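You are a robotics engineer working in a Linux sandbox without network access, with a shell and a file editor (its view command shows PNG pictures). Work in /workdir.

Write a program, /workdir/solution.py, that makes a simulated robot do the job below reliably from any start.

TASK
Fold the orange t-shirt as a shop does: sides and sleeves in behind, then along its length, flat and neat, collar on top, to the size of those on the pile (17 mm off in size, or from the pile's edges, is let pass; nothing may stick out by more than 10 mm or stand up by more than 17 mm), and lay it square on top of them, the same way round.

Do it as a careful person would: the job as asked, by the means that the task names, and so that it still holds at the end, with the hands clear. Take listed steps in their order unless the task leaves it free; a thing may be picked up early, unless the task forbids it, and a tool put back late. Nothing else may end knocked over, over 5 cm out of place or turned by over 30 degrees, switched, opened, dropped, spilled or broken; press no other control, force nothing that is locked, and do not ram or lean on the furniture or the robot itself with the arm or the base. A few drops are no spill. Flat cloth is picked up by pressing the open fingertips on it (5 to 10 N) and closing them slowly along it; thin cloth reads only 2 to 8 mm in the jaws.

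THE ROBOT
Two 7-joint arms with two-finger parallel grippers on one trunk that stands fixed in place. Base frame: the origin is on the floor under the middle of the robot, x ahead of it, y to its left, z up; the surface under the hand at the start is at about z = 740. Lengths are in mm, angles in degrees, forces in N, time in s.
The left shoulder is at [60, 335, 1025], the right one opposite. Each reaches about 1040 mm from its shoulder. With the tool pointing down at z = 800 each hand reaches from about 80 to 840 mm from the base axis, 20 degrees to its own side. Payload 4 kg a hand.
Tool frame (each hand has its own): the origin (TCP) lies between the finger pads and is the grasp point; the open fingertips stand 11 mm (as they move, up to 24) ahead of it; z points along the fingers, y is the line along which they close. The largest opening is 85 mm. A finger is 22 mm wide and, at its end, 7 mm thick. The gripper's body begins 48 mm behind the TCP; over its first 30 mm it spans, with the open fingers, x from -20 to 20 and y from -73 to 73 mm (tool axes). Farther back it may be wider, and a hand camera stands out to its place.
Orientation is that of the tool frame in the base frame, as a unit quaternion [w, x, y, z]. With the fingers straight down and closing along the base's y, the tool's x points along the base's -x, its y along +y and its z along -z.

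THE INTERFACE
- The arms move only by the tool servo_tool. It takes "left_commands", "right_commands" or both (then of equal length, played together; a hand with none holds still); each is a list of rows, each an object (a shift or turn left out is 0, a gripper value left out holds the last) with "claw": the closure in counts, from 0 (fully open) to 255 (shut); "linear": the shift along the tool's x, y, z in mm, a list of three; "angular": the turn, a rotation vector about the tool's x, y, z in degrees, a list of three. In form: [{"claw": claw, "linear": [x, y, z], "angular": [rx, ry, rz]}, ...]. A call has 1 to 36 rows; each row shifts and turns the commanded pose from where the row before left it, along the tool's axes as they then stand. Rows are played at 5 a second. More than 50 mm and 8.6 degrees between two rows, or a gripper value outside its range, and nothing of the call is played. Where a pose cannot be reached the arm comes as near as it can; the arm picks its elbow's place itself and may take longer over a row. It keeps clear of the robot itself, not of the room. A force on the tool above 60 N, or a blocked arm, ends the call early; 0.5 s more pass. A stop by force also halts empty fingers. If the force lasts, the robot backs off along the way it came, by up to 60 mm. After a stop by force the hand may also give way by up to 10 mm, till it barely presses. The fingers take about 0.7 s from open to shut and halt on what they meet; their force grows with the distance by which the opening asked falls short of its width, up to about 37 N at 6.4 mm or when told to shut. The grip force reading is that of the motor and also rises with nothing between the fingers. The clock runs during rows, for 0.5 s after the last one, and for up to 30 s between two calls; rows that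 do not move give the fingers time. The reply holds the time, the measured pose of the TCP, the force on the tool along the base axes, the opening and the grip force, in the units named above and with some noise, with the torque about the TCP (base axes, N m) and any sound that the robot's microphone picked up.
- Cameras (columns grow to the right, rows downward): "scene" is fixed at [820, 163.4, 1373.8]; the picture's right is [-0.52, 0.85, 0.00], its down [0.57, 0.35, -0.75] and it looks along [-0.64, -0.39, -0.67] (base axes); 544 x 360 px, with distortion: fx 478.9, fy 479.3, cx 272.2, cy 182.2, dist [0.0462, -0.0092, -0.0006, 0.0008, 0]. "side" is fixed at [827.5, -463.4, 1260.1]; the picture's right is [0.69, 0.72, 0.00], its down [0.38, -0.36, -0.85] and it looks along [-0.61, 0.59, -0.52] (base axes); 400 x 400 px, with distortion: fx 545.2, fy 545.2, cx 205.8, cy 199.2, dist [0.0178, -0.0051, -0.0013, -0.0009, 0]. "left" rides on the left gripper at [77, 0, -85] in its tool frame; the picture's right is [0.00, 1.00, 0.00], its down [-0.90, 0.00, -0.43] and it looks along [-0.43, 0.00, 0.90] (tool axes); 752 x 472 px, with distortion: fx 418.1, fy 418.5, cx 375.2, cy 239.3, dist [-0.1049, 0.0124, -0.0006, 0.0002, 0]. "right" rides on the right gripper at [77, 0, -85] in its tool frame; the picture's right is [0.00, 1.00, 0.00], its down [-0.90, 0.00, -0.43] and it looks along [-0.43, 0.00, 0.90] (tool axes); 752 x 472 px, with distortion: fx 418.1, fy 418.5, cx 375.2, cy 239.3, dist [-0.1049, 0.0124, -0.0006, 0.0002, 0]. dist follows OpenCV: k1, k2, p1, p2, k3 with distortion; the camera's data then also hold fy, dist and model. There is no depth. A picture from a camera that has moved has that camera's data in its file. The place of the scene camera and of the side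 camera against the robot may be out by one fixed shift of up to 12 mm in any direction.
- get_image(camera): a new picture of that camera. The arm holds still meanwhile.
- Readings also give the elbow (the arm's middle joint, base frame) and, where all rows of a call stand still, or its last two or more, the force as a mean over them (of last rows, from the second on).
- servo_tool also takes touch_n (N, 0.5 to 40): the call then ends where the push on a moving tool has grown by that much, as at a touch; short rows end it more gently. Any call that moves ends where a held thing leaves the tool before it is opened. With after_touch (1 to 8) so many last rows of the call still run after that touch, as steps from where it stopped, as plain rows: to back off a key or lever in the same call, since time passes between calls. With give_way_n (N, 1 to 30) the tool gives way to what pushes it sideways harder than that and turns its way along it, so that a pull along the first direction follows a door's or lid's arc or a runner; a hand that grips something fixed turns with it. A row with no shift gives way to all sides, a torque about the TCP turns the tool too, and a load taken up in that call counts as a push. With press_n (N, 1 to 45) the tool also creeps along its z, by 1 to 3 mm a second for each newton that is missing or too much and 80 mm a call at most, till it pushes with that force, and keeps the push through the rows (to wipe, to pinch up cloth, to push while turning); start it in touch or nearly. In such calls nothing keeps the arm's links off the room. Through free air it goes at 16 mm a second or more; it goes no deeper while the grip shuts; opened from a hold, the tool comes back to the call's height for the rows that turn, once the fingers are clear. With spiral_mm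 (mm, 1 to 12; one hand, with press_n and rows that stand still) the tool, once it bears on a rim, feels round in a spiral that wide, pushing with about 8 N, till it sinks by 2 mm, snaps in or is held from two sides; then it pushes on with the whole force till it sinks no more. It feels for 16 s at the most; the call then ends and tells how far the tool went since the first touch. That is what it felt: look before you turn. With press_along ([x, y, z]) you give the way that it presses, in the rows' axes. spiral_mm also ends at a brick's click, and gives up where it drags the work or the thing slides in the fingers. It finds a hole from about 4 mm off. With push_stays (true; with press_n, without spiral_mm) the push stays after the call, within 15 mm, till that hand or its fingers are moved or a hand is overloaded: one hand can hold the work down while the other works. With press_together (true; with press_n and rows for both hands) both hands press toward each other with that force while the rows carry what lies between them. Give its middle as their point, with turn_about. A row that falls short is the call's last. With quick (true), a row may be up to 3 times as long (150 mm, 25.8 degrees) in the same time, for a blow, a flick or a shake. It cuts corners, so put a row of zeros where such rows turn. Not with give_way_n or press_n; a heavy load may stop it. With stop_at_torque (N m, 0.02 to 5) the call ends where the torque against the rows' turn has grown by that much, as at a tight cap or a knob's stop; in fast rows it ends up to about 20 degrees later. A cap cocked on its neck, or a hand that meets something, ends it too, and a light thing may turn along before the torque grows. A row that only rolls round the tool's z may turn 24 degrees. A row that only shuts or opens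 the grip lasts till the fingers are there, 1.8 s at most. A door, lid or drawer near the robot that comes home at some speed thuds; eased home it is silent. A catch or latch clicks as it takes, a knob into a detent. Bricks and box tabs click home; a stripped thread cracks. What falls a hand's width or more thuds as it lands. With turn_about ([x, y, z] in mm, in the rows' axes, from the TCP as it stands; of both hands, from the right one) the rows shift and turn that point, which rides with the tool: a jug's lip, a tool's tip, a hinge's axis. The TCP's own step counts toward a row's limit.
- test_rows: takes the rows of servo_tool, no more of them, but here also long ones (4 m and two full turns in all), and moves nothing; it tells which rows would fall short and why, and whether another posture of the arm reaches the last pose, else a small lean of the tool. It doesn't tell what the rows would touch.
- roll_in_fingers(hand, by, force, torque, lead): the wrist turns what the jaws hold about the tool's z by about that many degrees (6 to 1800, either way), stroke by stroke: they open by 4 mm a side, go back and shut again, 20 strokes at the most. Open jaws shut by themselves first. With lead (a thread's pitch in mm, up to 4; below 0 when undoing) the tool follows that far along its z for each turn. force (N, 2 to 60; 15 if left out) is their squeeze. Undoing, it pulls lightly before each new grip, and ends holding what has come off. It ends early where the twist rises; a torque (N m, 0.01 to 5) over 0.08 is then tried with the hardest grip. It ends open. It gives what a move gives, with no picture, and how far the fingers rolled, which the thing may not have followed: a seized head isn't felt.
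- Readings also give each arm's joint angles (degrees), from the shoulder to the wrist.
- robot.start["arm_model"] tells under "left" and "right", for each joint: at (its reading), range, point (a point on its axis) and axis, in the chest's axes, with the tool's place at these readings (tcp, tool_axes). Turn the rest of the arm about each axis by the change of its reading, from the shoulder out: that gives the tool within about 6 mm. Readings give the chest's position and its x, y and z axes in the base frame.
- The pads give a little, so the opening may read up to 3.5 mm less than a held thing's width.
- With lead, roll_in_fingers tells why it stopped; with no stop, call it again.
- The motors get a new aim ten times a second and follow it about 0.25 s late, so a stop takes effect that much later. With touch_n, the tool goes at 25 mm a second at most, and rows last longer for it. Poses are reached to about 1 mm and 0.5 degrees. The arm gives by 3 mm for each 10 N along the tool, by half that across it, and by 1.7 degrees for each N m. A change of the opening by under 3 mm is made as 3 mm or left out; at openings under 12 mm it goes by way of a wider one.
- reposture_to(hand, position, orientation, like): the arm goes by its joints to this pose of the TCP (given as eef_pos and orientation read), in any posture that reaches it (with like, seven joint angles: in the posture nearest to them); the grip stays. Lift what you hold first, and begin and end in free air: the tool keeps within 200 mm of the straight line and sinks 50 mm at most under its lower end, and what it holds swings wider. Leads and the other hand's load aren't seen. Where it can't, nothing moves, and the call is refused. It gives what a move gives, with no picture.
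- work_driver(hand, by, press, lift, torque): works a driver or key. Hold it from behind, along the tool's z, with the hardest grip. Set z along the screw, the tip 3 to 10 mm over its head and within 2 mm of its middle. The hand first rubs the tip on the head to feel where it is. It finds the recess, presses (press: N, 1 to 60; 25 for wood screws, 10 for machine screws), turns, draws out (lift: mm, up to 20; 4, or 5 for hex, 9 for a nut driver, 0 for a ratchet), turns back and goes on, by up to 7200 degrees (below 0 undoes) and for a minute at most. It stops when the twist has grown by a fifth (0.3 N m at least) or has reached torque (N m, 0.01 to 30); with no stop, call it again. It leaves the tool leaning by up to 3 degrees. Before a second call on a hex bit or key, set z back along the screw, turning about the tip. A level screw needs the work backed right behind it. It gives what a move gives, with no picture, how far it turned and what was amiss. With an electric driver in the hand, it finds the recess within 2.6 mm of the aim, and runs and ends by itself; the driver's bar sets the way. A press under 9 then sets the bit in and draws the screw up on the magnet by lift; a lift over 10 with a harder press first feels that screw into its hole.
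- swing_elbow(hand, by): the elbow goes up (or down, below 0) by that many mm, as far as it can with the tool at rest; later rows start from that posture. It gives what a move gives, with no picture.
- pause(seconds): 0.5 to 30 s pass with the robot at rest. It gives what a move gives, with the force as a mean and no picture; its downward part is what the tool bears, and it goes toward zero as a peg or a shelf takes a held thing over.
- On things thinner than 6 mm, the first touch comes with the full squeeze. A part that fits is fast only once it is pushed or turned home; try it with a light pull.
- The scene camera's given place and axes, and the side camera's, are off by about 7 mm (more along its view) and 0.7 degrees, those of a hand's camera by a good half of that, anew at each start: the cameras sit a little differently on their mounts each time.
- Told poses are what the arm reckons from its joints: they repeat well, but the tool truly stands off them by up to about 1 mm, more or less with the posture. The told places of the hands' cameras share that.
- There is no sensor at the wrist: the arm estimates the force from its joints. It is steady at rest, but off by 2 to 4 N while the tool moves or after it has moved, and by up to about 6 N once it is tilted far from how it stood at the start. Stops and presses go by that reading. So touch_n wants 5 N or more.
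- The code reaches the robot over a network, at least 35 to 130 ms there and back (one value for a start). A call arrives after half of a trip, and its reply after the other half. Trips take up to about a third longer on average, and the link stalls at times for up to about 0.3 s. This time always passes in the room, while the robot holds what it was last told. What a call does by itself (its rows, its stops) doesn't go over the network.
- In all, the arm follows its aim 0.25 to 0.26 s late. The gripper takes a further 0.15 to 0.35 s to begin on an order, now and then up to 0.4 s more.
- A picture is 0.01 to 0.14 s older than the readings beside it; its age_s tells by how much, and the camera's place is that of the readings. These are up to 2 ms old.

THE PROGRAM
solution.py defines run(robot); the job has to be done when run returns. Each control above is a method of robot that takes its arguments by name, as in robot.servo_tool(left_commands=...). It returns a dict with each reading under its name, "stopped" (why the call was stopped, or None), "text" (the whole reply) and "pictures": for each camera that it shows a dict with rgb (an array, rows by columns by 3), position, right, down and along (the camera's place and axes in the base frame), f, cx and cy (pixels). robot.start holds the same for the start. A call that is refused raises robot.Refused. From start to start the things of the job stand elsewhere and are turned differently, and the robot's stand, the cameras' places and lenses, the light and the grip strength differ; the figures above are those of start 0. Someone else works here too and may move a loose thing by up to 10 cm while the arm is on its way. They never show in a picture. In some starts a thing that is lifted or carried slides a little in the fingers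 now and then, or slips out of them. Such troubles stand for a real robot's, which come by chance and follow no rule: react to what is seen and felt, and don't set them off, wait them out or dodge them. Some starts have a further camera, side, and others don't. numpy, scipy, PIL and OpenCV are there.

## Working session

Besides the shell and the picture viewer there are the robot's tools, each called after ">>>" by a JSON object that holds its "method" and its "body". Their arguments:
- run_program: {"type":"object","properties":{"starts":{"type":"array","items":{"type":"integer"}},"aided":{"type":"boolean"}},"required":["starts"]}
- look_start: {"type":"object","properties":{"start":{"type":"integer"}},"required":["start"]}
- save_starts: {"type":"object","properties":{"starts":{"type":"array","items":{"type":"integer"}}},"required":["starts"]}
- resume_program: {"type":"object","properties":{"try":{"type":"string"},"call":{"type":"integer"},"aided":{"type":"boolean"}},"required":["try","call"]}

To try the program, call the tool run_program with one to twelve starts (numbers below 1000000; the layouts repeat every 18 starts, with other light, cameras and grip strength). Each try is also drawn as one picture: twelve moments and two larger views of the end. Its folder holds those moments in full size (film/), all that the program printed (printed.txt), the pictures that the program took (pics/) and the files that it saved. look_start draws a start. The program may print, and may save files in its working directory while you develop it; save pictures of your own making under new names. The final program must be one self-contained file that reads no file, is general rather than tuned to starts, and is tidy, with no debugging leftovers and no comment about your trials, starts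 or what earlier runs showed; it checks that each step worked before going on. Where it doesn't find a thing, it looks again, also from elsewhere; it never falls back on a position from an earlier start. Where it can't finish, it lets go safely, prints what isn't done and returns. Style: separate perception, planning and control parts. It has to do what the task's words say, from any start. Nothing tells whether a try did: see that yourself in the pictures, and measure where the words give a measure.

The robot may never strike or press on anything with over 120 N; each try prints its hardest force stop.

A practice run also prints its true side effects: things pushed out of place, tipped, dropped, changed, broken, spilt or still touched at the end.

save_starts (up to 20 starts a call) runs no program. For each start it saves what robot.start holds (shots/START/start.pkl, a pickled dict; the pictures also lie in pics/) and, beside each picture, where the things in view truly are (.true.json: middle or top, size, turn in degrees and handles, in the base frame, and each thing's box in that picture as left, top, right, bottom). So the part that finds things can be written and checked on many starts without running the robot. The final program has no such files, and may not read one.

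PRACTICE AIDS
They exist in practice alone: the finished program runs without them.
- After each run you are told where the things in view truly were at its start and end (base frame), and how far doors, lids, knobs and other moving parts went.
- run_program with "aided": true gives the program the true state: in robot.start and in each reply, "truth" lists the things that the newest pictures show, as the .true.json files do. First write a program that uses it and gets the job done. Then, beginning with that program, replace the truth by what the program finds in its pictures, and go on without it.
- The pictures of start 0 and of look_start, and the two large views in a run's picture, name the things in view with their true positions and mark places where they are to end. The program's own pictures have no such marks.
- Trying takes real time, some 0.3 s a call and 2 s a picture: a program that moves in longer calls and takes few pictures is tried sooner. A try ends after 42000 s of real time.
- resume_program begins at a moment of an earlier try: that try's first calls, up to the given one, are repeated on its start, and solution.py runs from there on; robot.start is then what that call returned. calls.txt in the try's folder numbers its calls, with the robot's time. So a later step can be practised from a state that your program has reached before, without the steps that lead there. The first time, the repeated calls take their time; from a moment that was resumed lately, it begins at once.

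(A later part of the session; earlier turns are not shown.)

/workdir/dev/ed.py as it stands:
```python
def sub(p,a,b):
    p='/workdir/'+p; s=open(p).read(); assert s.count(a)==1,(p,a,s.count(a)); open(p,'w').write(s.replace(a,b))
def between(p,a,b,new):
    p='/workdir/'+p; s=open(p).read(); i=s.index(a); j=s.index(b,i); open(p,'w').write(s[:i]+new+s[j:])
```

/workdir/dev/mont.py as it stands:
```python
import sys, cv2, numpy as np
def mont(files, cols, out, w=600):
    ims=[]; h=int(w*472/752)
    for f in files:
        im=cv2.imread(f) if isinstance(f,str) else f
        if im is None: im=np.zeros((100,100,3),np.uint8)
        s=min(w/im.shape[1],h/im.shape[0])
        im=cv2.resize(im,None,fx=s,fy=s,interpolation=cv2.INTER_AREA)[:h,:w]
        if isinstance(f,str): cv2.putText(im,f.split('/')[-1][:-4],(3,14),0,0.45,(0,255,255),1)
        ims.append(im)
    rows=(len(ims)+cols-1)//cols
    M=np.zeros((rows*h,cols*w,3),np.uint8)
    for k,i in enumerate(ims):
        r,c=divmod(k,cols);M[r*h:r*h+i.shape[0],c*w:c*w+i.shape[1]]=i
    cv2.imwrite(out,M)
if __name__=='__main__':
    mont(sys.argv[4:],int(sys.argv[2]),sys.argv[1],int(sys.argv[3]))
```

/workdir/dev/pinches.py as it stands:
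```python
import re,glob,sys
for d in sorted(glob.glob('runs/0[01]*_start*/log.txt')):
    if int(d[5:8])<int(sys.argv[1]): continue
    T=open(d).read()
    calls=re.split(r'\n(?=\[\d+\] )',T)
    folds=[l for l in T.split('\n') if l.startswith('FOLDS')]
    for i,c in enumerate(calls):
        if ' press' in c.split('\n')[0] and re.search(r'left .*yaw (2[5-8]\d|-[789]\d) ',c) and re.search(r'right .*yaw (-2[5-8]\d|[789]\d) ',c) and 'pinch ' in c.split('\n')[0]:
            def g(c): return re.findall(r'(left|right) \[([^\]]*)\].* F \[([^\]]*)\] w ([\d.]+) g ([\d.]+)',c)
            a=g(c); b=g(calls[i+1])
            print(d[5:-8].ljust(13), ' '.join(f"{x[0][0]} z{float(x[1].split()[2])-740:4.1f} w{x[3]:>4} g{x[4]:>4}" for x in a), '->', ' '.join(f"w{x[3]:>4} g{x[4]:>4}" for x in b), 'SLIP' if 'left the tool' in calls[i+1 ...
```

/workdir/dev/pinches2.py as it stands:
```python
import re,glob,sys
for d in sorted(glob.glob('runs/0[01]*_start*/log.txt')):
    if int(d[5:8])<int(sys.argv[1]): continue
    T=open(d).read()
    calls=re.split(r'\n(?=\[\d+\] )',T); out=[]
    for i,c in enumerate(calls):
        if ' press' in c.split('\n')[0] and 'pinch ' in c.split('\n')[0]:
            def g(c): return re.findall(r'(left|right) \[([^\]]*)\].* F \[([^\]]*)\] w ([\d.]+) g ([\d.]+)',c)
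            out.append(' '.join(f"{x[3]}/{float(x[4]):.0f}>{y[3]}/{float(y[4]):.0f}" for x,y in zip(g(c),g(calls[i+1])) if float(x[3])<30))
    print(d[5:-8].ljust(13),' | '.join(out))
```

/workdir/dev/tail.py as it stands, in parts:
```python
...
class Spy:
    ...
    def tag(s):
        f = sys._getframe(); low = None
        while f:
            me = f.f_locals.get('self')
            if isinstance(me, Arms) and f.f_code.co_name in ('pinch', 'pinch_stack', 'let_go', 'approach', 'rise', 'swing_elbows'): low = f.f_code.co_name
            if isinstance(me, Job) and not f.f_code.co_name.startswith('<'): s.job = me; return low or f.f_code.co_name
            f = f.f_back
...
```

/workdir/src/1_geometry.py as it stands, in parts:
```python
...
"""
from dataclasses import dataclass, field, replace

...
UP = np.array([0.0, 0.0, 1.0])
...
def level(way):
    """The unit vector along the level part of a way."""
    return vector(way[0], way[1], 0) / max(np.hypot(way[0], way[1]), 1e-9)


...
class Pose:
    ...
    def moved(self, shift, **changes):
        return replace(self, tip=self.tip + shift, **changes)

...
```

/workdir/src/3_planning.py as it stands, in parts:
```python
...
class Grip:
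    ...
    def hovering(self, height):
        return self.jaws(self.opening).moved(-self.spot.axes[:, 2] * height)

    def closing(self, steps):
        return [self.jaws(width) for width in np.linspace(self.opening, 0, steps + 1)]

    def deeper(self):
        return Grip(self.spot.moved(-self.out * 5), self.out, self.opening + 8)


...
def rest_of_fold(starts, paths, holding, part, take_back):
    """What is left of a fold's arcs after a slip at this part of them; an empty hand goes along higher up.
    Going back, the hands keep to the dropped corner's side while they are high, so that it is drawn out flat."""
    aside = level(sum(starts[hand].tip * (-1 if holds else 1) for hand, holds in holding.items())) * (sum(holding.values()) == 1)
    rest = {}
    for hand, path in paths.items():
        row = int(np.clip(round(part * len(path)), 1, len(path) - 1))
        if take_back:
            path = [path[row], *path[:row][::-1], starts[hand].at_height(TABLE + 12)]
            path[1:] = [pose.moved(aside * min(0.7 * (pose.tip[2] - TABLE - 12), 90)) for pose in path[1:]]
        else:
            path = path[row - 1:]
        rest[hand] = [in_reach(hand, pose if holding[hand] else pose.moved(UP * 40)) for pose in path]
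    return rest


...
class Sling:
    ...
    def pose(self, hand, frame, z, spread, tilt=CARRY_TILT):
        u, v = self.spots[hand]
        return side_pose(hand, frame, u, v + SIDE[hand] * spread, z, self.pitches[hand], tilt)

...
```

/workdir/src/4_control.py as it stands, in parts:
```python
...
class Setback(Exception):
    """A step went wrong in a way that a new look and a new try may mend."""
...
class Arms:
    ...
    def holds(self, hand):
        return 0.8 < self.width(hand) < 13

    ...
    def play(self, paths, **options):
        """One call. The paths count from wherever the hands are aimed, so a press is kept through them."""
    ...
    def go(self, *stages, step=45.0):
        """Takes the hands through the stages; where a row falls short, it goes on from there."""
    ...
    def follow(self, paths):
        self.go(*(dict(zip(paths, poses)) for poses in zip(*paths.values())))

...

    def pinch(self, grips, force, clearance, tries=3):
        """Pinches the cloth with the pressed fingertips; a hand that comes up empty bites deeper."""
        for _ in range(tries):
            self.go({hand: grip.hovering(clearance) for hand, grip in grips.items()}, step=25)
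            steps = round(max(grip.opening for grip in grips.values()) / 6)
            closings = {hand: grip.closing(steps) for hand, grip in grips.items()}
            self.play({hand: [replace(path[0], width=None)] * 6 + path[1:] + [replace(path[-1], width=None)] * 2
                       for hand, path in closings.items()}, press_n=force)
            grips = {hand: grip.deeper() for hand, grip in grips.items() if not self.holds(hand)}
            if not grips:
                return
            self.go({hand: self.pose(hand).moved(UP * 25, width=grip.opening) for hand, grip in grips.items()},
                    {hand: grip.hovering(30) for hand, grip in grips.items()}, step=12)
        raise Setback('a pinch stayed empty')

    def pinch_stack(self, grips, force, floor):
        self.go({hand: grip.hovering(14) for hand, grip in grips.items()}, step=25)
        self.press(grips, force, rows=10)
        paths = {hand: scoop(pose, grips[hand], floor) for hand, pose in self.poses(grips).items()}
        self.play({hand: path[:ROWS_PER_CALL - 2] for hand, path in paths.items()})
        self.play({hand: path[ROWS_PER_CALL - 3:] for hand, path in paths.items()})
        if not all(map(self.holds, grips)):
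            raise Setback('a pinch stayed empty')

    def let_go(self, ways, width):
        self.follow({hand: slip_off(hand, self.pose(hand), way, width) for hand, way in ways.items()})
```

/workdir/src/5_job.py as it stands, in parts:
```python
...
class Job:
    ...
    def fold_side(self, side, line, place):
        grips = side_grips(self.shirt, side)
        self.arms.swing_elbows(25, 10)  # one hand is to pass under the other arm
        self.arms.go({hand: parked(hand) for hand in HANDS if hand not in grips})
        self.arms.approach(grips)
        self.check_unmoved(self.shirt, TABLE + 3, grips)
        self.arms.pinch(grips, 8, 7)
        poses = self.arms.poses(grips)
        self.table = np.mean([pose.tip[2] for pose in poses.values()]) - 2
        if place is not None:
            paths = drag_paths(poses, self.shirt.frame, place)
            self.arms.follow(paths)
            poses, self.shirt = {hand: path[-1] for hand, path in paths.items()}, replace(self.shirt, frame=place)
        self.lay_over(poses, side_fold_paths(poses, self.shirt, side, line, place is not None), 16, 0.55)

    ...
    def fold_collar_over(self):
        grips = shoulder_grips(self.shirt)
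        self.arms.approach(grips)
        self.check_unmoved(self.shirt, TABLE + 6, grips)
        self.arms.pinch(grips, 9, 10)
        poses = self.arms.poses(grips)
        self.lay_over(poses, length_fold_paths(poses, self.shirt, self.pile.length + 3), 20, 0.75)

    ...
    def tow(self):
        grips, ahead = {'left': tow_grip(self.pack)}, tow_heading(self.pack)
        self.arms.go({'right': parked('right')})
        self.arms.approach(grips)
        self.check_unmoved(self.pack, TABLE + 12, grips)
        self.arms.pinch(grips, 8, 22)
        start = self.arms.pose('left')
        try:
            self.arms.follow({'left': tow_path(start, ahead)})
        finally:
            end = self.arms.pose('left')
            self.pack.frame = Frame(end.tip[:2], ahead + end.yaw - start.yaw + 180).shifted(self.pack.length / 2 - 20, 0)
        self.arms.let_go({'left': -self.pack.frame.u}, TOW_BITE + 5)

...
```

View /workdir/view/a.png

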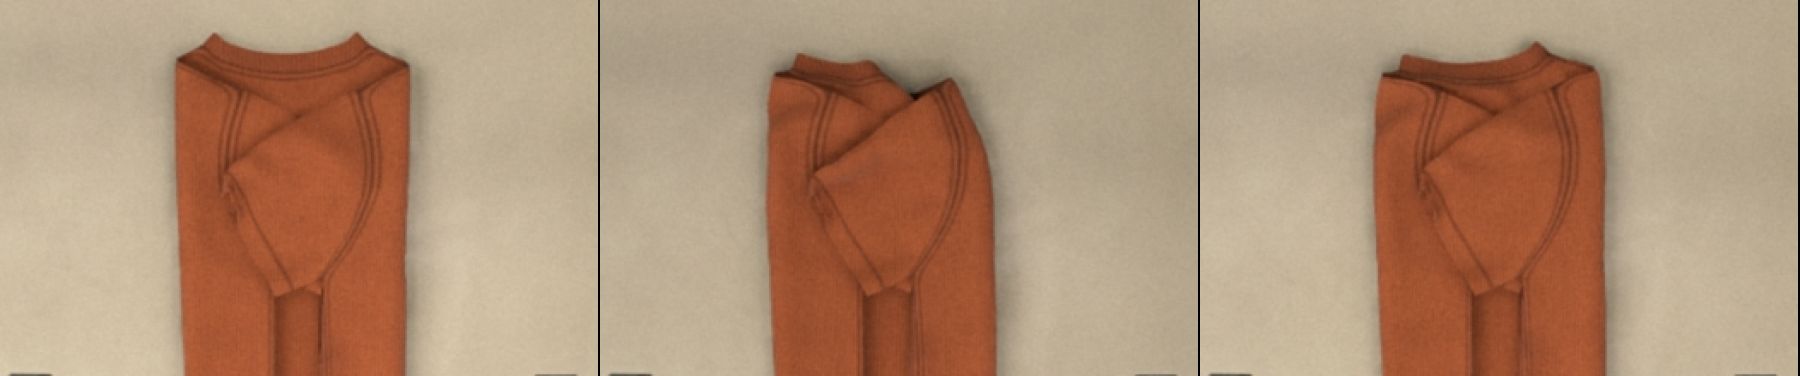

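```bash
cd /workdir && python3 - <<'E'
import sys; sys.path.insert(0,'dev')
from ed import *
sub('src/3_planning.py','''    Going back, the hands keep to the dropped corner's side while they are high, so that it is drawn out flat."""
    aside = level(sum(starts[hand].tip * (-1 if holds else 1) for hand, holds in holding.items())) * (sum(holding.values()) == 1)
''','''    Going back from high up, the hands keep to the dropped corner's side, so that it is drawn out flat."""
    aside = level(sum(starts[hand].tip * (-1 if holds else 1) for hand, holds in holding.items()))
    aside *= np.interp(part, [0.2, 0.35], [0, 1]) if sum(holding.values()) == 1 else 0
''')
between('src/4_control.py','    def pinch(self, grips','    def pinch_stack','''    def pinch(self, grips, force, clearance, tries=3):
        """Pinches the cloth with the pressed fingertips and gives the poses in which they pressed. A hand that
        comes up empty bites deeper."""
        pressed = {}
        for _ in range(tries):
            self.go({hand: grip.hovering(clearance) for hand, grip in grips.items()}, step=25)
            steps = round(max(grip.opening for grip in grips.values()) / 6)
            closings = {hand: grip.closing(steps) for hand, grip in grips.items()}
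            self.play({hand: [replace(path[0], width=None)] * 6 + path[1:] + [replace(path[-1], width=None)] * 2
                       for hand, path in closings.items()}, press_n=force)
            pressed.update(self.poses(grips))
            self.ease_off(grips)
            grips = {hand: grip.deeper() for hand, grip in grips.items() if not self.holds(hand)}
            if not grips:
                return pressed
            self.go({hand: self.pose(hand).moved(UP * 20, width=grip.opening) for hand, grip in grips.items()},
                    {hand: grip.hovering(30) for hand, grip in grips.items()}, step=12)
        raise Setback('a pinch stayed empty')

    def ease_off(self, hands):
        """Takes the press off slowly: only then do the jaws shut fully on thick cloth."""
        with suppress(Slipped):
            self.follow({hand: [pose.moved(UP * up) for up in (0, 2, 4, 6, 8, 8)] for hand, pose in self.poses(hands).items()})

''')
sub('src/1_geometry.py','from dataclasses import','from contextlib import suppress\nfrom dataclasses import')
sub('src/5_job.py','''        self.arms.pinch(grips, 8, 7)
        poses = self.arms.poses(grips)
''','''        poses = self.arms.pinch(grips, 8, 7)
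''')
sub('src/5_job.py','''        self.arms.pinch(grips, 9, 10)
        poses = self.arms.poses(grips)
''','''        poses = self.arms.pinch(grips, 9, 10)
''')
sub('src/5_job.py','''        self.arms.pinch(grips, 8, 22)
        start = self.arms.pose('left')
''','''        start = self.arms.pinch(grips, 8, 22)['left']
''')
E
grep -n "def pinch_stack" -B3 -A3 src/4_control.py; sed -i "s/('pinch', 'pinch_stack',/('pinch', 'ease_off', 'pinch_stack',/; s/and f.f_code.co_name in (\(.*\)): low = f.f_code.co_name/and f.f_code.co_name in (\1): low = low or f.f_code.co_name/" dev/tail.py; dev/mk.sh dev/tail.py; python3 dev/fake.py 11 0 | tail -8
```

```text
172-        with suppress(Slipped):
173-            self.follow({hand: [pose.moved(UP * up) for up in (0, 2, 4, 6, 8, 8)] for hand, pose in self.poses(hands).items()})
174-
175:    def pinch_stack(self, grips, force, floor):
176-        self.go({hand: grip.hovering(14) for hand, grip in grips.items()}, step=25)
177-        self.press(grips, force, rows=10)
178-        paths = {hand: scoop(pose, grips[hand], floor) for hand, pose in self.poses(grips).items()}
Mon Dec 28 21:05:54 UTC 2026
PACK [-6.1  3.7] 0.1  248 x 194 
MAP med 13 max 67 at [ 63.4 -53.7]
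PACK [-6.1  3.7] 0.0  248 x 196 
MAP med 14 max 69 at [-80.7 -61.8]
The shirt measures 248 x 196 mm, the pile 221 x 182 mm; its edges are up to 20 mm off and it stands up by 55 mm.
Stopped: that is more than is let pass. Not done: making it flat and square.
i1.00 i1.00 i1.00 i1.00 i0.93 l0.00 l0.00 a0.00 i1.00 i1.00 i1.00 i1.00 i0.99 l0.00 l0.00 a0.00
FAKE end: on pile frame [-129.5  -93.7] [118.  100.6] t=253 calls=177
```

>>> {"method": "run_program", "body": {"starts": [63,69,73,68,13,129], "aided": true}}

```text
start 63: the program ran to its end; ended at 248 s after 134 calls; force stops 0; side effects: none; picture: runs/023_start63/film.png
truly, at the start (base frame, mm): orange t-shirt middle [509.0, 61.0, 742.0], its own corners (two of the hem, then the upper outer ends) [[329.0, -160.0, 742.0], [242.0, 161.0, 742.0], [553.0, 334.0, 743.0], [686.0, -153.0, 743.0]], the middle of its top edge [705.0, 114.0, 742.0], 100% lying open; folded blue t-shirt middle [493.0, -341.0, 771.0], turned -94.0 degrees; folded teal t-shirt middle [503.0, -341.0, 750.0], turned -96.0 degrees
truly, at the end (base frame, mm): orange t-shirt middle [487.0, -340.0, 794.0], its own corners (two of the hem, then the upper outer ends) [[573.0, -334.0, 795.0], [571.0, -376.0, 791.0], [531.0, -353.0, 786.0], [511.0, -396.0, 795.0]], the middle of its top edge [592.0, -342.0, 784.0], 25% lying open; folded blue t-shirt middle [493.0, -340.0, 771.0], turned -94.0 degrees; folded teal t-shirt middle [503.0, -341.0, 750.0], turned -96.0 degrees
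STOP 13 measure_pile stopped in row 23 (right hand): the force on the tool changed by as mu
FOLDS [283.4  -6.7] 0.9 -1 [72.9 85.7]
FOLDS [280.7  -5.7] 1.3 -1 1 [73.7 86.7] [91.7 96.5]
PACK [364.3   9. ] -176.4  226 x 180 top 38
PACK [471.3  54.3] 3.9  221 x 175 top 36
PACK [-0.  -0.5] -2.5  225 x 186 top 36
PACK [ 0.9 -1.3] -2.7  226 x 188 top 29
MAP med 23 max 29 at [20.7  6.5]
The shirt measures 226 x 188 mm, the pile 221 x 179 mm; its edges are up to 9 mm off and it stands up by 6 mm.
The folded shirt lies on the pile.
i1.00 i1.00 i1.00 i0.91 i0.88 l0.00 l0.01 a0.00

start 69: the program ran to its end; ended at 248 s after 135 calls; force stops 0; side effects: none; picture: runs/023_start69/film.png
truly, at the start (base frame, mm): orange t-shirt middle [518.0, -46.0, 742.0], its own corners (two of the hem, then the upper outer ends) [[304.0, -234.0, 742.0], [272.0, 97.0, 742.0], [608.0, 216.0, 743.0], [657.0, -286.0, 743.0]], the middle of its top edge [720.0, -27.0, 742.0], 100% lying open; folded blue t-shirt middle [465.0, -445.0, 771.0], turned -65.0 degrees; folded teal t-shirt middle [472.0, -439.0, 750.0], turned -67.0 degrees
truly, at the end (base frame, mm): orange t-shirt middle [453.0, -448.0, 794.0], its own corners (two of the hem, then the upper outer ends) [[524.0, -388.0, 791.0], [542.0, -426.0, 792.0], [449.0, -404.0, 798.0], [477.0, -479.0, 790.0]], the middle of its top edge [546.0, -396.0, 783.0], 26% lying open; folded blue t-shirt middle [465.0, -445.0, 771.0], turned -65.0 degrees; folded teal t-shirt middle [472.0, -439.0, 750.0], turned -67.0 degrees
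STOP 13 measure_pile stopped in row 23 (right hand): the force on the tool changed by as mu
FOLDS [287.9  -6. ] 0.5 1 [91.1 93.1]
FOLDS [284.2  -6.1] -0.3 1 -1 [90.3 95.3] [83.1 85.8]
PACK [371.2  -2.3] 179.1  222 x 185 top 33
PACK [470.5  23.7] 2.5  223 x 180 top 35
PACK [-4.   1.9] 1.0  220 x 188 top 33
PACK [-2.   0.6] 1.1  222 x 188 top 30
MAP med 28 max 34 at [-95.9  21.4]
The shirt measures 222 x 188 mm, the pile 222 x 182 mm; its edges are up to 5 mm off and it stands up by 6 mm.
The folded shirt lies on the pile.
i1.00 i1.00 i1.00 i0.95 i0.86 l0.00 l0.00 a0.00

start 73: the program ran to its end; ended at 249 s after 135 calls; force stops 0; side effects: none; picture: runs/023_start73/film.png
truly, at the start (base frame, mm): orange t-shirt middle [452.0, 63.0, 742.0], its own corners (two of the hem, then the upper outer ends) [[229.0, -115.0, 742.0], [212.0, 218.0, 742.0], [554.0, 321.0, 743.0], [580.0, -183.0, 743.0]], the middle of its top edge [655.0, 74.0, 742.0], 100% lying open; folded blue t-shirt middle [451.0, -435.0, 771.0], turned -117.0 degrees; folded teal t-shirt middle [460.0, -431.0, 750.0], turned -119.0 degrees
truly, at the end (base frame, mm): orange t-shirt middle [443.0, -426.0, 795.0], its own corners (two of the hem, then the upper outer ends) [[515.0, -457.0, 791.0], [502.0, -491.0, 792.0], [452.0, -467.0, 793.0], [466.0, -488.0, 801.0]], the middle of its top edge [540.0, -469.0, 784.0], 25% lying open; folded blue t-shirt middle [452.0, -434.0, 771.0], turned -117.0 degrees; folded teal t-shirt middle [460.0, -431.0, 750.0], turned -119.0 degrees
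STOP 13 measure_pile stopped in row 24 (right hand): the force on the tool changed by as mu
FOLDS [272.3 -21.4] 4.1 -1 [70.1 95.1]
FOLDS [271.4 -17.8] 3.9 -1 1 [72.4 95.1] [89.8 95.5]
PACK [353.2  -3.1] -175.1  228 x 186 top 36
PACK [471.6  50.6] 7.0  229 x 187 top 34
PACK [-5.8  5. ] 0.1  220 x 192 top 36
PACK [-2.   5.7] -0.6  224 x 189 top 33
MAP med 30 max 38 at [ -6.8 -31.6]
The shirt measures 224 x 189 mm, the pile 222 x 180 mm; its edges are up to 10 mm off and it stands up by 8 mm.
The folded shirt lies on the pile.
i1.00 i1.00 i1.00 i1.00 i0.88 l0.00 l0.00 a0.00

start 68: the program ran to its end; ended at 246 s after 137 calls; force stops 0; side effects: none; picture: runs/023_start68/film.png
truly, at the start (base frame, mm): orange t-shirt middle [515.0, 130.0, 742.0], its own corners (two of the hem, then the upper outer ends) [[323.0, -81.0, 742.0], [254.0, 245.0, 742.0], [575.0, 401.0, 743.0], [680.0, -93.0, 743.0]], the middle of its top edge [713.0, 172.0, 742.0], 100% lying open; folded blue t-shirt middle [414.0, -329.0, 771.0], turned -93.0 degrees; folded teal t-shirt middle [424.0, -329.0, 750.0], turned -96.0 degrees
truly, at the end (base frame, mm): orange t-shirt middle [403.0, -326.0, 795.0], its own corners (two of the hem, then the upper outer ends) [[491.0, -313.0, 798.0], [490.0, -350.0, 793.0], [427.0, -369.0, 790.0], [432.0, -382.0, 802.0]], the middle of its top edge [508.0, -322.0, 784.0], 24% lying open; folded blue t-shirt middle [414.0, -329.0, 771.0], turned -93.0 degrees; folded teal t-shirt middle [424.0, -329.0, 750.0], turned -96.0 degrees
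STOP 16 measure_pile stopped in row 22 (right hand): the force on the tool changed by as mu
FOLDS [286.9   5.5] -1.4 -1 [78.8 82.4]
FOLDS [284.7   3.7] -0.3 -1 1 [80.2 83.1] [85.6 97.7]
PACK [370.9   5.9] -179.1  228 x 179 top 39
PACK [470.4  34.5] -0.3  223 x 177 top 40
PACK [-4.5  3.2] -0.5  224 x 182 top 36
PACK [-4.4  4.1] 0.7  224 x 185 top 33
MAP med 22 max 32 at [  3.7 -56.7]
The shirt measures 224 x 185 mm, the pile 219 x 178 mm; its edges are up to 9 mm off and it stands up by 10 mm.
The folded shirt lies on the pile.
i1.00 i1.00 i1.00 i1.00 i0.90 l0.00 l0.20 a0.00

start 13: the program ran to its end; ended at 245 s after 136 calls; force stops 0; side effects: none; picture: runs/023_start13/film.png
truly, at the start (base frame, mm): orange t-shirt middle [527.0, 83.0, 742.0], its own corners (two of the hem, then the upper outer ends) [[272.0, -44.0, 742.0], [325.0, 284.0, 742.0], [680.0, 314.0, 743.0], [600.0, -184.0, 743.0]], the middle of its top edge [727.0, 51.0, 742.0], 100% lying open; folded blue t-shirt middle [537.0, -482.0, 771.0], turned -61.0 degrees; folded teal t-shirt middle [543.0, -477.0, 750.0], turned -64.0 degrees
truly, at the end (base frame, mm): orange t-shirt middle [527.0, -487.0, 794.0], its own corners (two of the hem, then the upper outer ends) [[604.0, -425.0, 796.0], [621.0, -474.0, 791.0], [574.0, -475.0, 787.0], [565.0, -532.0, 798.0]], the middle of its top edge [617.0, -432.0, 789.0], 27% lying open; folded blue t-shirt middle [537.0, -482.0, 771.0], turned -61.0 degrees; folded teal t-shirt middle [543.0, -477.0, 750.0], turned -64.0 degrees
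STOP 13 measure_pile stopped in row 24 (right hand): the force on the tool changed by as mu
FOLDS [289.9   9.9] -2.7 -1 [83.7 78.3]
FOLDS [287.6   8.9] -1.7 -1 1 [85.9 78.7] [ 86.8 100. ]
PACK [368.5  11.9] -176.4  224 x 187 top 38
PACK [465.7  63. ] 7.8  219 x 180 top 41
PACK [-4.6  0.5] -3.4  218 x 189 top 37
PACK [-3.2 -0.8] -2.6  220 x 192 top 29
MAP med 26 max 33 at [-60.7  32.9]
The shirt measures 220 x 192 mm, the pile 221 x 181 mm; its edges are up to 10 mm off and it stands up by 7 mm.
The folded shirt lies on the pile.
i1.00 i1.00 i1.00 i0.96 i0.88 l0.00 l0.00 a0.00

start 129: the program ran to its end; ended at 258 s after 135 calls; force stops 0; side effects: none; picture: runs/023_start129/film.png
truly, at the start (base frame, mm): orange t-shirt middle [530.0, 60.0, 742.0], its own corners (two of the hem, then the upper outer ends) [[379.0, -182.0, 742.0], [252.0, 126.0, 742.0], [540.0, 337.0, 743.0], [732.0, -130.0, 743.0]], the middle of its top edge [717.0, 137.0, 742.0], 100% lying open; folded blue t-shirt middle [403.0, -472.0, 771.0], turned -95.0 degrees; folded teal t-shirt middle [413.0, -474.0, 750.0], turned -98.0 degrees
truly, at the end (base frame, mm): orange t-shirt middle [395.0, -470.0, 793.0], its own corners (two of the hem, then the upper outer ends) [[484.0, -451.0, 792.0], [484.0, -505.0, 791.0], [423.0, -506.0, 791.0], [422.0, -522.0, 797.0]], the middle of its top edge [499.0, -473.0, 783.0], 26% lying open; folded blue t-shirt middle [403.0, -472.0, 771.0], turned -95.0 degrees; folded teal t-shirt middle [413.0, -474.0, 750.0], turned -98.0 degrees
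STOP 13 measure_pile stopped in row 22 (right hand): the force on the tool changed by as mu
FOLDS [285.2  -6.9] 1.2 -1 [79.5 91.8]
FOLDS [281.8 -11.5] 2.7 -1 1 [79.1 92.4] [89.7 89.1]
PACK [371.9  -2.9] -177.8  221 x 179 top 37
PACK [472.5  29.6] 0.8  226 x 177 top 36
PACK [-2.2  1.4] 0.7  224 x 188 top 35
PACK [-1.2  3. ] 1.2  224 x 194 top 29
MAP med 25 max 32 at [ -1.2 -36.8]
The shirt measures 224 x 194 mm, the pile 221 x 180 mm; its edges are up to 11 mm off and it stands up by 7 mm.
The folded shirt lies on the pile.
i1.00 i1.00 i1.00 i1.00 i0.78 l0.03 l0.15 a0.00
```

```bash
cd /workdir; cat dev/ends.py; python3 dev/pinches2.py 23 2>/dev/null; sed -i "s#runs/0\[01\]\*_start#runs/0*_start#" dev/pinches2.py dev/pinches.py; python3 dev/pinches2.py 23; python3 dev/ends.py 023
```

```text
import sys,glob,re,ast,numpy as np
for d in sorted(sum([glob.glob(f'runs/{r}_start*') for r in sys.argv[1:]],[])):
    L=open(d+'/log.txt').read().split('\n'); s=int(d.split('start')[1])
    idx=[i for i,l in enumerate(L) if l.startswith('share_astray')]
    if not idx or s in(39,41): continue
    t=L[idx[-1]-1]
    if 'TRUTH' not in t: continue
    neck=np.array(ast.literal_eval(re.search(r'neck (\[.*?\])',t)[1])); C=np.array(ast.literal_eval(t.split('corners ')[1]))
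    far=C[np.argsort(-np.linalg.norm(C[:,:2]-neck[:2],axis=1))[:2]]
    P=[l.strip()[5:] for l in open(d+'/printed.txt') if l.startswith('PACK')]
    on=[p for p in P if abs(float(p[1:].split()[0]))<30]
    g=lambda p:(float(p[1:].split()[0]),float(p.split(']')[1].split()[1]))
    l0=g(P[len(P)-len(on)-1])[1]; u1,l1=g(on[0]); u2,l2=g(on[-1])
    print(d[5:],'L%-2d'%(s%18),'neck z %d fold z %d %d'%(neck[2],*far[:,2]),'len %d'%l0,'laid: fold %+.0f collar %+.0f'%(u1-l1/2+3+l0/2,u1+l1/2+3-l0/2),' end: %.0f %.0f'%(u2-l2/2,u2+l2/2))
023_start129  2.0/32>2.0/32 3.5/7>3.5/7 | 2.9/32>2.9/31 2.4/32>2.4/32 | 3.5/32>3.5/32 4.4/5>4.0/4 | 5.9/8>4.0/32
023_start13   3.6/36>3.6/36 2.8/36>2.8/35 | 3.2/36>3.2/36 2.4/36>2.4/36 | 7.2/4>3.6/35 3.2/33>3.2/33 | 4.0/36>4.0/35
023_start63   2.3/31>2.3/31 3.2/31>3.2/31 | 2.8/31>2.8/31 2.3/30>2.3/31 | 5.5/4>3.7/30 7.1/4>3.7/30 | 6.9/6>6.0/4
023_start68   3.6/32>3.6/32 2.8/32>2.8/32 | 3.2/32>3.2/32 2.4/32>2.4/32 | 6.0/4>6.0/4 2.8/32>2.4/32 | 8.0/4>7.6/3
023_start69   2.4/37>2.4/37 2.0/37>2.0/36 | 2.0/37>2.0/36 3.2/37>3.2/37 | 6.0/4>3.6/38 2.8/33>2.8/32 | 4.0/35>4.0/35
023_start73   2.1/30>2.1/31 3.6/13>3.6/13 | 2.7/31>2.7/31 2.7/31>2.7/30 | 7.1/4>6.7/4 6.7/6>4.0/31 | 6.3/4>4.0/31
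023_start129 L3  neck z 829 fold z 854 870 len 226 laid: fold +2 collar -0  end: -113 111
023_start13 L13 neck z 819 fold z 866 853 len 219 laid: fold -1 collar -2  end: -113 107
023_start63 L9  neck z 827 fold z 874 845 len 221 laid: fold +1 collar +5  end: -112 114
023_start68 L14 neck z 829 fold z 867 855 len 223 laid: fold -2 collar -1  end: -116 108
023_start69 L15 neck z 829 fold z 856 852 len 223 laid: fold +0 collar -2  end: -113 109
023_start73 L1  neck z 815 fold z 848 842 len 229 laid: fold +2 collar -7  end: -114 110
```

View /workdir/view/a.png

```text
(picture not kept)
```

```bash
cd /workdir && cat > dev/finals.py <<'E'
import sys,glob,cv2
sys.path.insert(0,'dev')
from mont import mont
ims=[]
for d in sorted(sum([glob.glob(f'runs/{r}_start*') for r in sys.argv[1:]],[])):
    f=sorted(glob.glob(d+'/pics/*_right.png'))[-3]
    im=cv2.imread(f)[60:420,175:575].copy(); cv2.putText(im,d[5:],(3,14),0,0.45,(0,0,0),1); ims.append(im)
n=len(ims); cols=3 if n<=6 else 4
ims=[cv2.resize(i,None,fx=1.3,fy=1.3,interpolation=cv2.INTER_CUBIC) if n<=6 else i for i in ims]
import numpy as np
while len(ims)%cols: ims.append(ims[0]*0)
cv2.imwrite('view/a.png',np.vstack([np.hstack(ims[i:i+cols]) for i in range(0,len(ims),cols)]))
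E
python3 dev/finals.py 023; cat src/2_perception.py
```

```text
# ================================================================ perception

# A first guess at half of a t-shirt's outline (u, v): hem corner, armpit, bottom and top of the cuff,
# shoulder, foot and point of the neckband, and the neckline. Size and shape are fitted to the pictures.
TEE = np.array([[0, 166], [261, 166], [247, 203], [338, 261], [404, 140], [432, 68], [446, 53], [435, 30], [431, 0]], float)
CUFF_TOP = 3


@dataclass
class Shirt:
    """The shirt at full length: a frame at the middle of its hem, half of its pattern, and for each folded
    side (1 left, -1 right) the fold's distance from the middle line at the hem and at the collar."""
    frame: Frame
    half: np.ndarray
    folds: dict = field(default_factory=dict)

    @property
    def length(self):
        return float(self.half[:, 0].max())

    @property
    def pattern(self):
        return np.vstack([self.half, self.half[-2::-1] * [1, -1]])

    @property
    def outline(self):
        polygon = self.pattern
        for side, fold in self.folds.items():
            polygon = clipped(polygon, side * polygon[:, 1] - self.along(fold, polygon[:, 0]))
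        return polygon

    @property
    def midline(self):
        """The frame whose u runs midway between the two side folds."""
        at_hem, at_collar = (self.folds[1] - self.folds[-1]) / 2
        return Frame(self.frame.at(0, at_hem)[:2], self.frame.yaw + bearing([self.length, at_collar - at_hem]))

    def along(self, fold, u):
        return fold[0] + (fold[1] - fold[0]) * u / self.length

    def folded(self, side, fold):
        return replace(self, folds={**self.folds, side: np.asarray(fold, float)})


@dataclass
class Pack:
    """A folded shirt: a frame at its middle, its size, and its outline in that frame."""
    frame: Frame
    length: float
    width: float
    outline: np.ndarray


def orangeness(rgb):
    red, green, blue = np.moveaxis(rgb, -1, 0)
    return np.minimum(red - 1.45 * green, 0.8 * green - blue + 4) - 2


def coolness(rgb):
    red, green, blue = np.moveaxis(rgb, -1, 0)
    return np.maximum(green, blue) - 1.2 * red - 4


def on_table(point):
    return 150 < point[0] < 950 and abs(point[1]) < 680


def thinned(points, count):
    return points[::max(1, len(points) // count)]


class View:
    """A hand camera's picture, with the camera's mounting error (a shift and a turn) taken out."""

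    def __init__(self, hand, picture, mount, jaws_open=True):
        self.hand, self.picture, self.jaws_open = hand, picture, jaws_open
        self.lens = np.array([[picture['f'], 0, picture['cx']], [0, picture.get('fy', picture['f']), picture['cy']], [0, 0, 1]])
        self.dist = np.array(picture.get('dist', np.zeros(5)), float)
        self.rgb = cv2.GaussianBlur(np.asarray(picture['rgb'], np.float32), (0, 0), 0.8)
        self.set_mount(mount)

    def set_mount(self, mount):
        told = np.array([self.picture[key] for key in ('right', 'down', 'along')], float).T
        self.position = np.array(self.picture['position'], float) + told @ mount[:3]
        self.axes = told @ turn(mount[3:])

    def on_plane(self, rays, z):
        ways = rays @ self.axes.T
        return (self.position + ways * ((z - self.position[2]) / np.minimum(ways[:, 2], -1e-3))[:, None])[:, :2]

    def sample(self, image, points):
        """An image's values at a grid of points in the room."""
        local = (points.reshape(-1, 3) - self.position) @ self.axes
        pixels = cv2.projectPoints(local, np.zeros(3), np.zeros(3), self.lens, self.dist)[0]
        return cv2.remap(image, pixels.reshape(*points.shape[:2], 2).astype(np.float32), None, cv2.INTER_LINEAR)

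    def regions(self, score):
        """Each region where score > 0: the rays of its outline, which of them are true edges rather than the
        picture's border or the hand's own fingers, and its mask."""
        fine = (cv2.resize(score, None, fx=2, fy=2, interpolation=cv2.INTER_LINEAR) > 0).astype(np.uint8)
        fine = cv2.morphologyEx(fine, cv2.MORPH_OPEN, np.ones((5, 5), np.uint8))
        for contour in cv2.findContours(fine, cv2.RETR_EXTERNAL, cv2.CHAIN_APPROX_NONE)[0]:
            if cv2.contourArea(contour) < 1600:
                continue
            pixels = (contour[::2, 0] - 0.5) / 2
            flat = cv2.undistortPointsIter(pixels[:, None], self.lens, self.dist, None, None,
                                           (cv2.TERM_CRITERIA_COUNT, 20, 0))[:, 0]
            inside = (pixels > 3).all(1) & (pixels < np.array(score.shape[::-1]) - 4).all(1)
            at_fingers = (flat[:, 1] > 0.08) & (np.abs(flat[:, 0]) >= (0.27 if self.jaws_open else 0))
            mask = cv2.fillPoly(np.zeros(score.shape, np.uint8), [np.round(pixels).astype(np.int32)], 1) > 0
            yield np.column_stack([flat, np.ones(len(flat))]), inside & ~at_fingers, mask

    def biggest(self, regions, z, most):
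        """Of those regions that could be a shirt on the table, the biggest, or None."""
        best, best_area = None, 4e3
        for region in regions:
            outline = self.on_plane(region[0], z)
            area = cv2.contourArea(outline.astype(np.float32))
            if best_area < area < most and on_table(outline.mean(0)):
                best, best_area = region, area
        return best

    def orange(self, z):
        """The orange shirt's region, or None."""
        redness = self.rgb[..., 0] / (self.rgb[..., 1] + 1)
        regions = (region for region in self.regions(orangeness(self.rgb)) if np.median(redness[region[2]]) > 1.65)
        return self.biggest(regions, z, 4e5)

    def pile(self, z):
        """The region of the pile's top shirt, less the other colours that peep out under it, or None."""
        cool = coolness(self.rgb)
        whole = self.biggest(self.regions(cool), z, 1.2e5)
        if whole is None:
            return None
        green, blue, mask = self.rgb[..., 1], self.rgb[..., 2], whole[2].astype(np.uint8)
        hue = np.median((blue / (green + 1))[whole[2] & (cool > 0)])
        same = np.minimum(cool, 2 * (0.11 * green - np.abs(blue - hue * green)))
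        same[cv2.erode(mask, np.ones((21, 21), np.uint8)) > 0] = 10
        same[cv2.dilate(mask, np.ones((7, 7), np.uint8)) == 0] = -10
        return self.biggest(self.regions(same), z, 1.2e5)

    def edges(self, region, z):
        """Where a region's true edges lie if they are at this height."""
        return np.zeros((0, 2)) if region is None else self.on_plane(region[0][region[1]], z)


def place_outline(polygon, points, guesses):
    """The frame in which a known outline best matches edge points."""
    def misses(place):
        return gap_to(polygon, Frame(place[:2], place[2]).local(points))

    starts = sorted((vector(*guess.origin, guess.yaw) for guess in guesses), key=lambda place: np.abs(misses(place)).mean())
    fits = [least_squares(misses, start, loss='soft_l1', f_scale=3.0, x_scale=[1, 1, 0.3], max_nfev=40) for start in starts[:3]]
    best = min(fits, key=lambda fit: fit.cost).x
    return Frame(best[:2], wrap(best[2]))


def hull_of(points):
    """The middle and the area of the points' convex hull."""
    moments = cv2.moments(cv2.convexHull(points.astype(np.float32)))
    return vector(moments['m10'], moments['m01']) / moments['m00'], moments['m00']


def survey_shirt(views, z):
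    """Fits the open shirt's pattern and the cameras' mounting errors to its edges in several views.
    Gives the shirt, the mounts and the mean miss, or None."""
    regions = [(view, view.orange(z)) for view in views]
    found = [(view, thinned(region[0][region[1]], 130)) for view, region in regions if region and region[1].sum() > 100]
    if len(found) < 2:
        return None
    points = np.vstack([view.on_plane(rays, z) for view, rays in found])
    middle, area = hull_of(points)
    guess_middle, guess_area = hull_of(Shirt(None, TEE).pattern)
    scale = np.sqrt(area / guess_area)
    guesses = [Frame(middle, yaw).shifted(-guess_middle[0] * scale, 0) for yaw in range(-180, 180, 15)]
    frame = place_outline(Shirt(None, TEE * scale).pattern, points[::3], guesses)
    free = np.ones(TEE.shape, bool)
    free[0, 0] = free[-1, 1] = False
    mount_spread = np.tile([4, 4, 4, 0.4, 0.4, 0.4], 2)

    def unpack(values):
        half = TEE * scale
        half[free] += values[15:]
        return Shirt(Frame(values[:2], values[2]), half), dict(zip(HANDS, (values[3:15] * mount_spread).reshape(2, 6)))

    def misses(values):
        shirt, mounts = unpack(values)
        for view, _ in found:
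            view.set_mount(mounts[view.hand])
        local = shirt.frame.local(np.vstack([view.on_plane(rays, z) for view, rays in found]))
        return np.concatenate([gap_to(shirt.pattern, local), 1.5 * values[3:15], 0.3 * values[15:]])

    first = np.concatenate([frame.origin, [frame.yaw], np.zeros(12 + free.sum())])
    fit = least_squares(misses, first, loss='soft_l1', f_scale=1.5, max_nfev=15, ftol=1e-4)
    return *unpack(fit.x), float(np.abs(fit.fun[:len(points)]).mean())


def fit_shirt(guess, points, new_side):
    """Fits a known shirt's place and its side folds to edge points; only the fold on the new side may lie far
    from the guess. Gives the shirt and the mean miss."""
    points = thinned(points, 300)
    centred = Frame(hull_of(points)[0], guess.frame.yaw).shifted(*-hull_of(guess.outline)[0])
    frame = place_outline(guess.outline, points[::3], [guess.frame, centred])
    first = np.concatenate([frame.origin, [frame.yaw], *guess.folds.values()])
    leeway = np.concatenate([[np.inf] * 3, *([np.inf if side == new_side else 7] * 2 for side in guess.folds)])

    def unpack(values):
        return Shirt(Frame(values[:2], values[2]), guess.half, dict(zip(guess.folds, values[3:].reshape(-1, 2))))

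    def misses(values):
        shirt = unpack(values)
        return np.concatenate([gap_to(shirt.outline, shirt.frame.local(points)), 0.02 * (values[3:] - first[3:])])

    fit = least_squares(misses, first, bounds=(first - leeway, first + leeway), loss='soft_l1', f_scale=2.0,
                        x_scale=[1, 1, 0.3] + [1, 1] * len(guess.folds), max_nfev=60)
    return unpack(fit.x), float(np.abs(fit.fun[:len(points)]).mean())


def fit_pack(outline, yaw=None):
    """Squares a folded shirt's outline by its long sides. With no yaw to go by, the notched end is the collar."""
    if yaw is None:
        _, (first, second), angle = cv2.minAreaRect(outline.astype(np.float32))
        yaw = angle if first > second else angle + 90
        u, v = Frame(outline.mean(0), yaw).local(outline).T
        middle = np.abs(v) < 0.08 * np.ptp(v)
        if u.max() - u[middle].max() < u[middle].min() - u.min():
            yaw += 180

    def boxed(yaw):
        rough = Frame(outline.mean(0), wrap(yaw))
        low, high = rough.local(outline).min(0), rough.local(outline).max(0)
        frame = rough.shifted(*(low + high) / 2)
        return Pack(frame, *(high - low), frame.local(outline))

    pack = boxed(yaw)
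    for _ in range(3):
        u, v = pack.outline.T
        sides = [pack.outline[(np.abs(u) < 0.36 * pack.length) & (side * v > 0.3 * pack.width)] for side in (1, -1)]
        slope = np.mean([np.polyfit(*side.T, 1)[0] if len(side) > 5 else 0 for side in sides])
        pack = boxed(pack.frame.yaw + bearing([1, slope]))
    return pack


def edge_misfit(pack, pile):
    """How far the folded shirt's worst edge lies from the pile's."""
    outline = pile.frame.local(np.array([pack.frame.at(u, v) for u, v in pack.outline]))
    return float(np.abs([outline.min(0) - pile.outline.min(0), outline.max(0) - pile.outline.max(0)]).max())


def share_in_place(views, thing, z):
    """The share of the orange edges in view that lie where the shirt was last seen."""
    points = np.vstack([view.edges(view.orange(z), z) for view in views])
    if len(points) < 30:
        return 0.0
    return float(np.mean(np.abs(gap_to(thinned(thing.outline, 150), thing.frame.local(thinned(points, 200)))) < 9))


def share_astray(views, pile, z):
    """The share of the pile's edges in view that lie well outside the place where it was last seen."""
    points = np.vstack([view.edges(view.pile(z), z) for view in views])
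    if len(points) < 30:
        return 0.0
    return float(np.mean(gap_to(thinned(pile.outline, 150), pile.frame.local(thinned(points, 200))) > 25))


def share_left_lying(view, frame, u, v, side):
    """The share of orange in a patch of table just outside a lifted pinch: cloth there was not caught."""
    patch = np.array([[frame.at(u - back, v + side * out, TABLE + 4) for out in range(6, 18)] for back in range(14, 28)])
    return float(np.mean(orangeness(view.sample(view.rgb, patch)) > 0))


def height_map(views, pack, floor, cell=1.5):
    """The folded shirt's height over the floor, from how well the views agree about its weave at each height.
    Gives the (u, v) and the height of each cell about which they agree well."""
    def blurred(image, mm):
        return cv2.GaussianBlur(image, (0, 0), mm / cell)

    def weave_of(view):
        region, light = view.orange(floor), np.log(view.rgb.mean(2) + 8)
        inside = 0 if region is None else cv2.erode(region[2].astype(np.uint8), np.ones((9, 9), np.uint8))
        return np.clip(light - cv2.GaussianBlur(light, (0, 0), 3), -0.03, 0.03) * inside

    spots = np.stack(np.meshgrid(np.arange(-pack.length / 2, pack.length / 2, cell),
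                                 np.arange(-pack.width / 2, pack.width / 2, cell)), -1)
    grid = pack.frame.at(0, 0, floor) + spots[..., :1] * pack.frame.u + spots[..., 1:] * pack.frame.v
    weaves, heights, agreement = list(map(weave_of, views)), np.arange(0.0, 70.0), []
    for height in heights:
        seen = [view.sample(weave, grid + UP * height) for view, weave in zip(views, weaves)]
        agreement.append(np.mean([blurred(a * b, 5) / np.sqrt((blurred(a * a, 5) + 2e-6) * (blurred(b * b, 5) + 2e-6))
                                  for a, b in zip(seen, seen[1:] + seen[:1])], 0))
    best = cv2.medianBlur(np.argmax(agreement, 0).astype(np.uint8), 11)
    peak = np.take_along_axis(np.array(agreement), best[None].astype(int), 0)[0]
    sure = cv2.morphologyEx((peak > 0.6 * np.median(peak)).astype(np.uint8), cv2.MORPH_OPEN, np.ones((7, 7), np.uint8)) > 0
    sure &= (np.abs(spots) < [pack.length / 2 - 10, pack.width / 2 - 8]).all(-1)
    without_spikes = cv2.morphologyEx(best, cv2.MORPH_OPEN, np.ones((7, 7), np.uint8))
    return spots[sure], heights[without_spikes[sure]]
```

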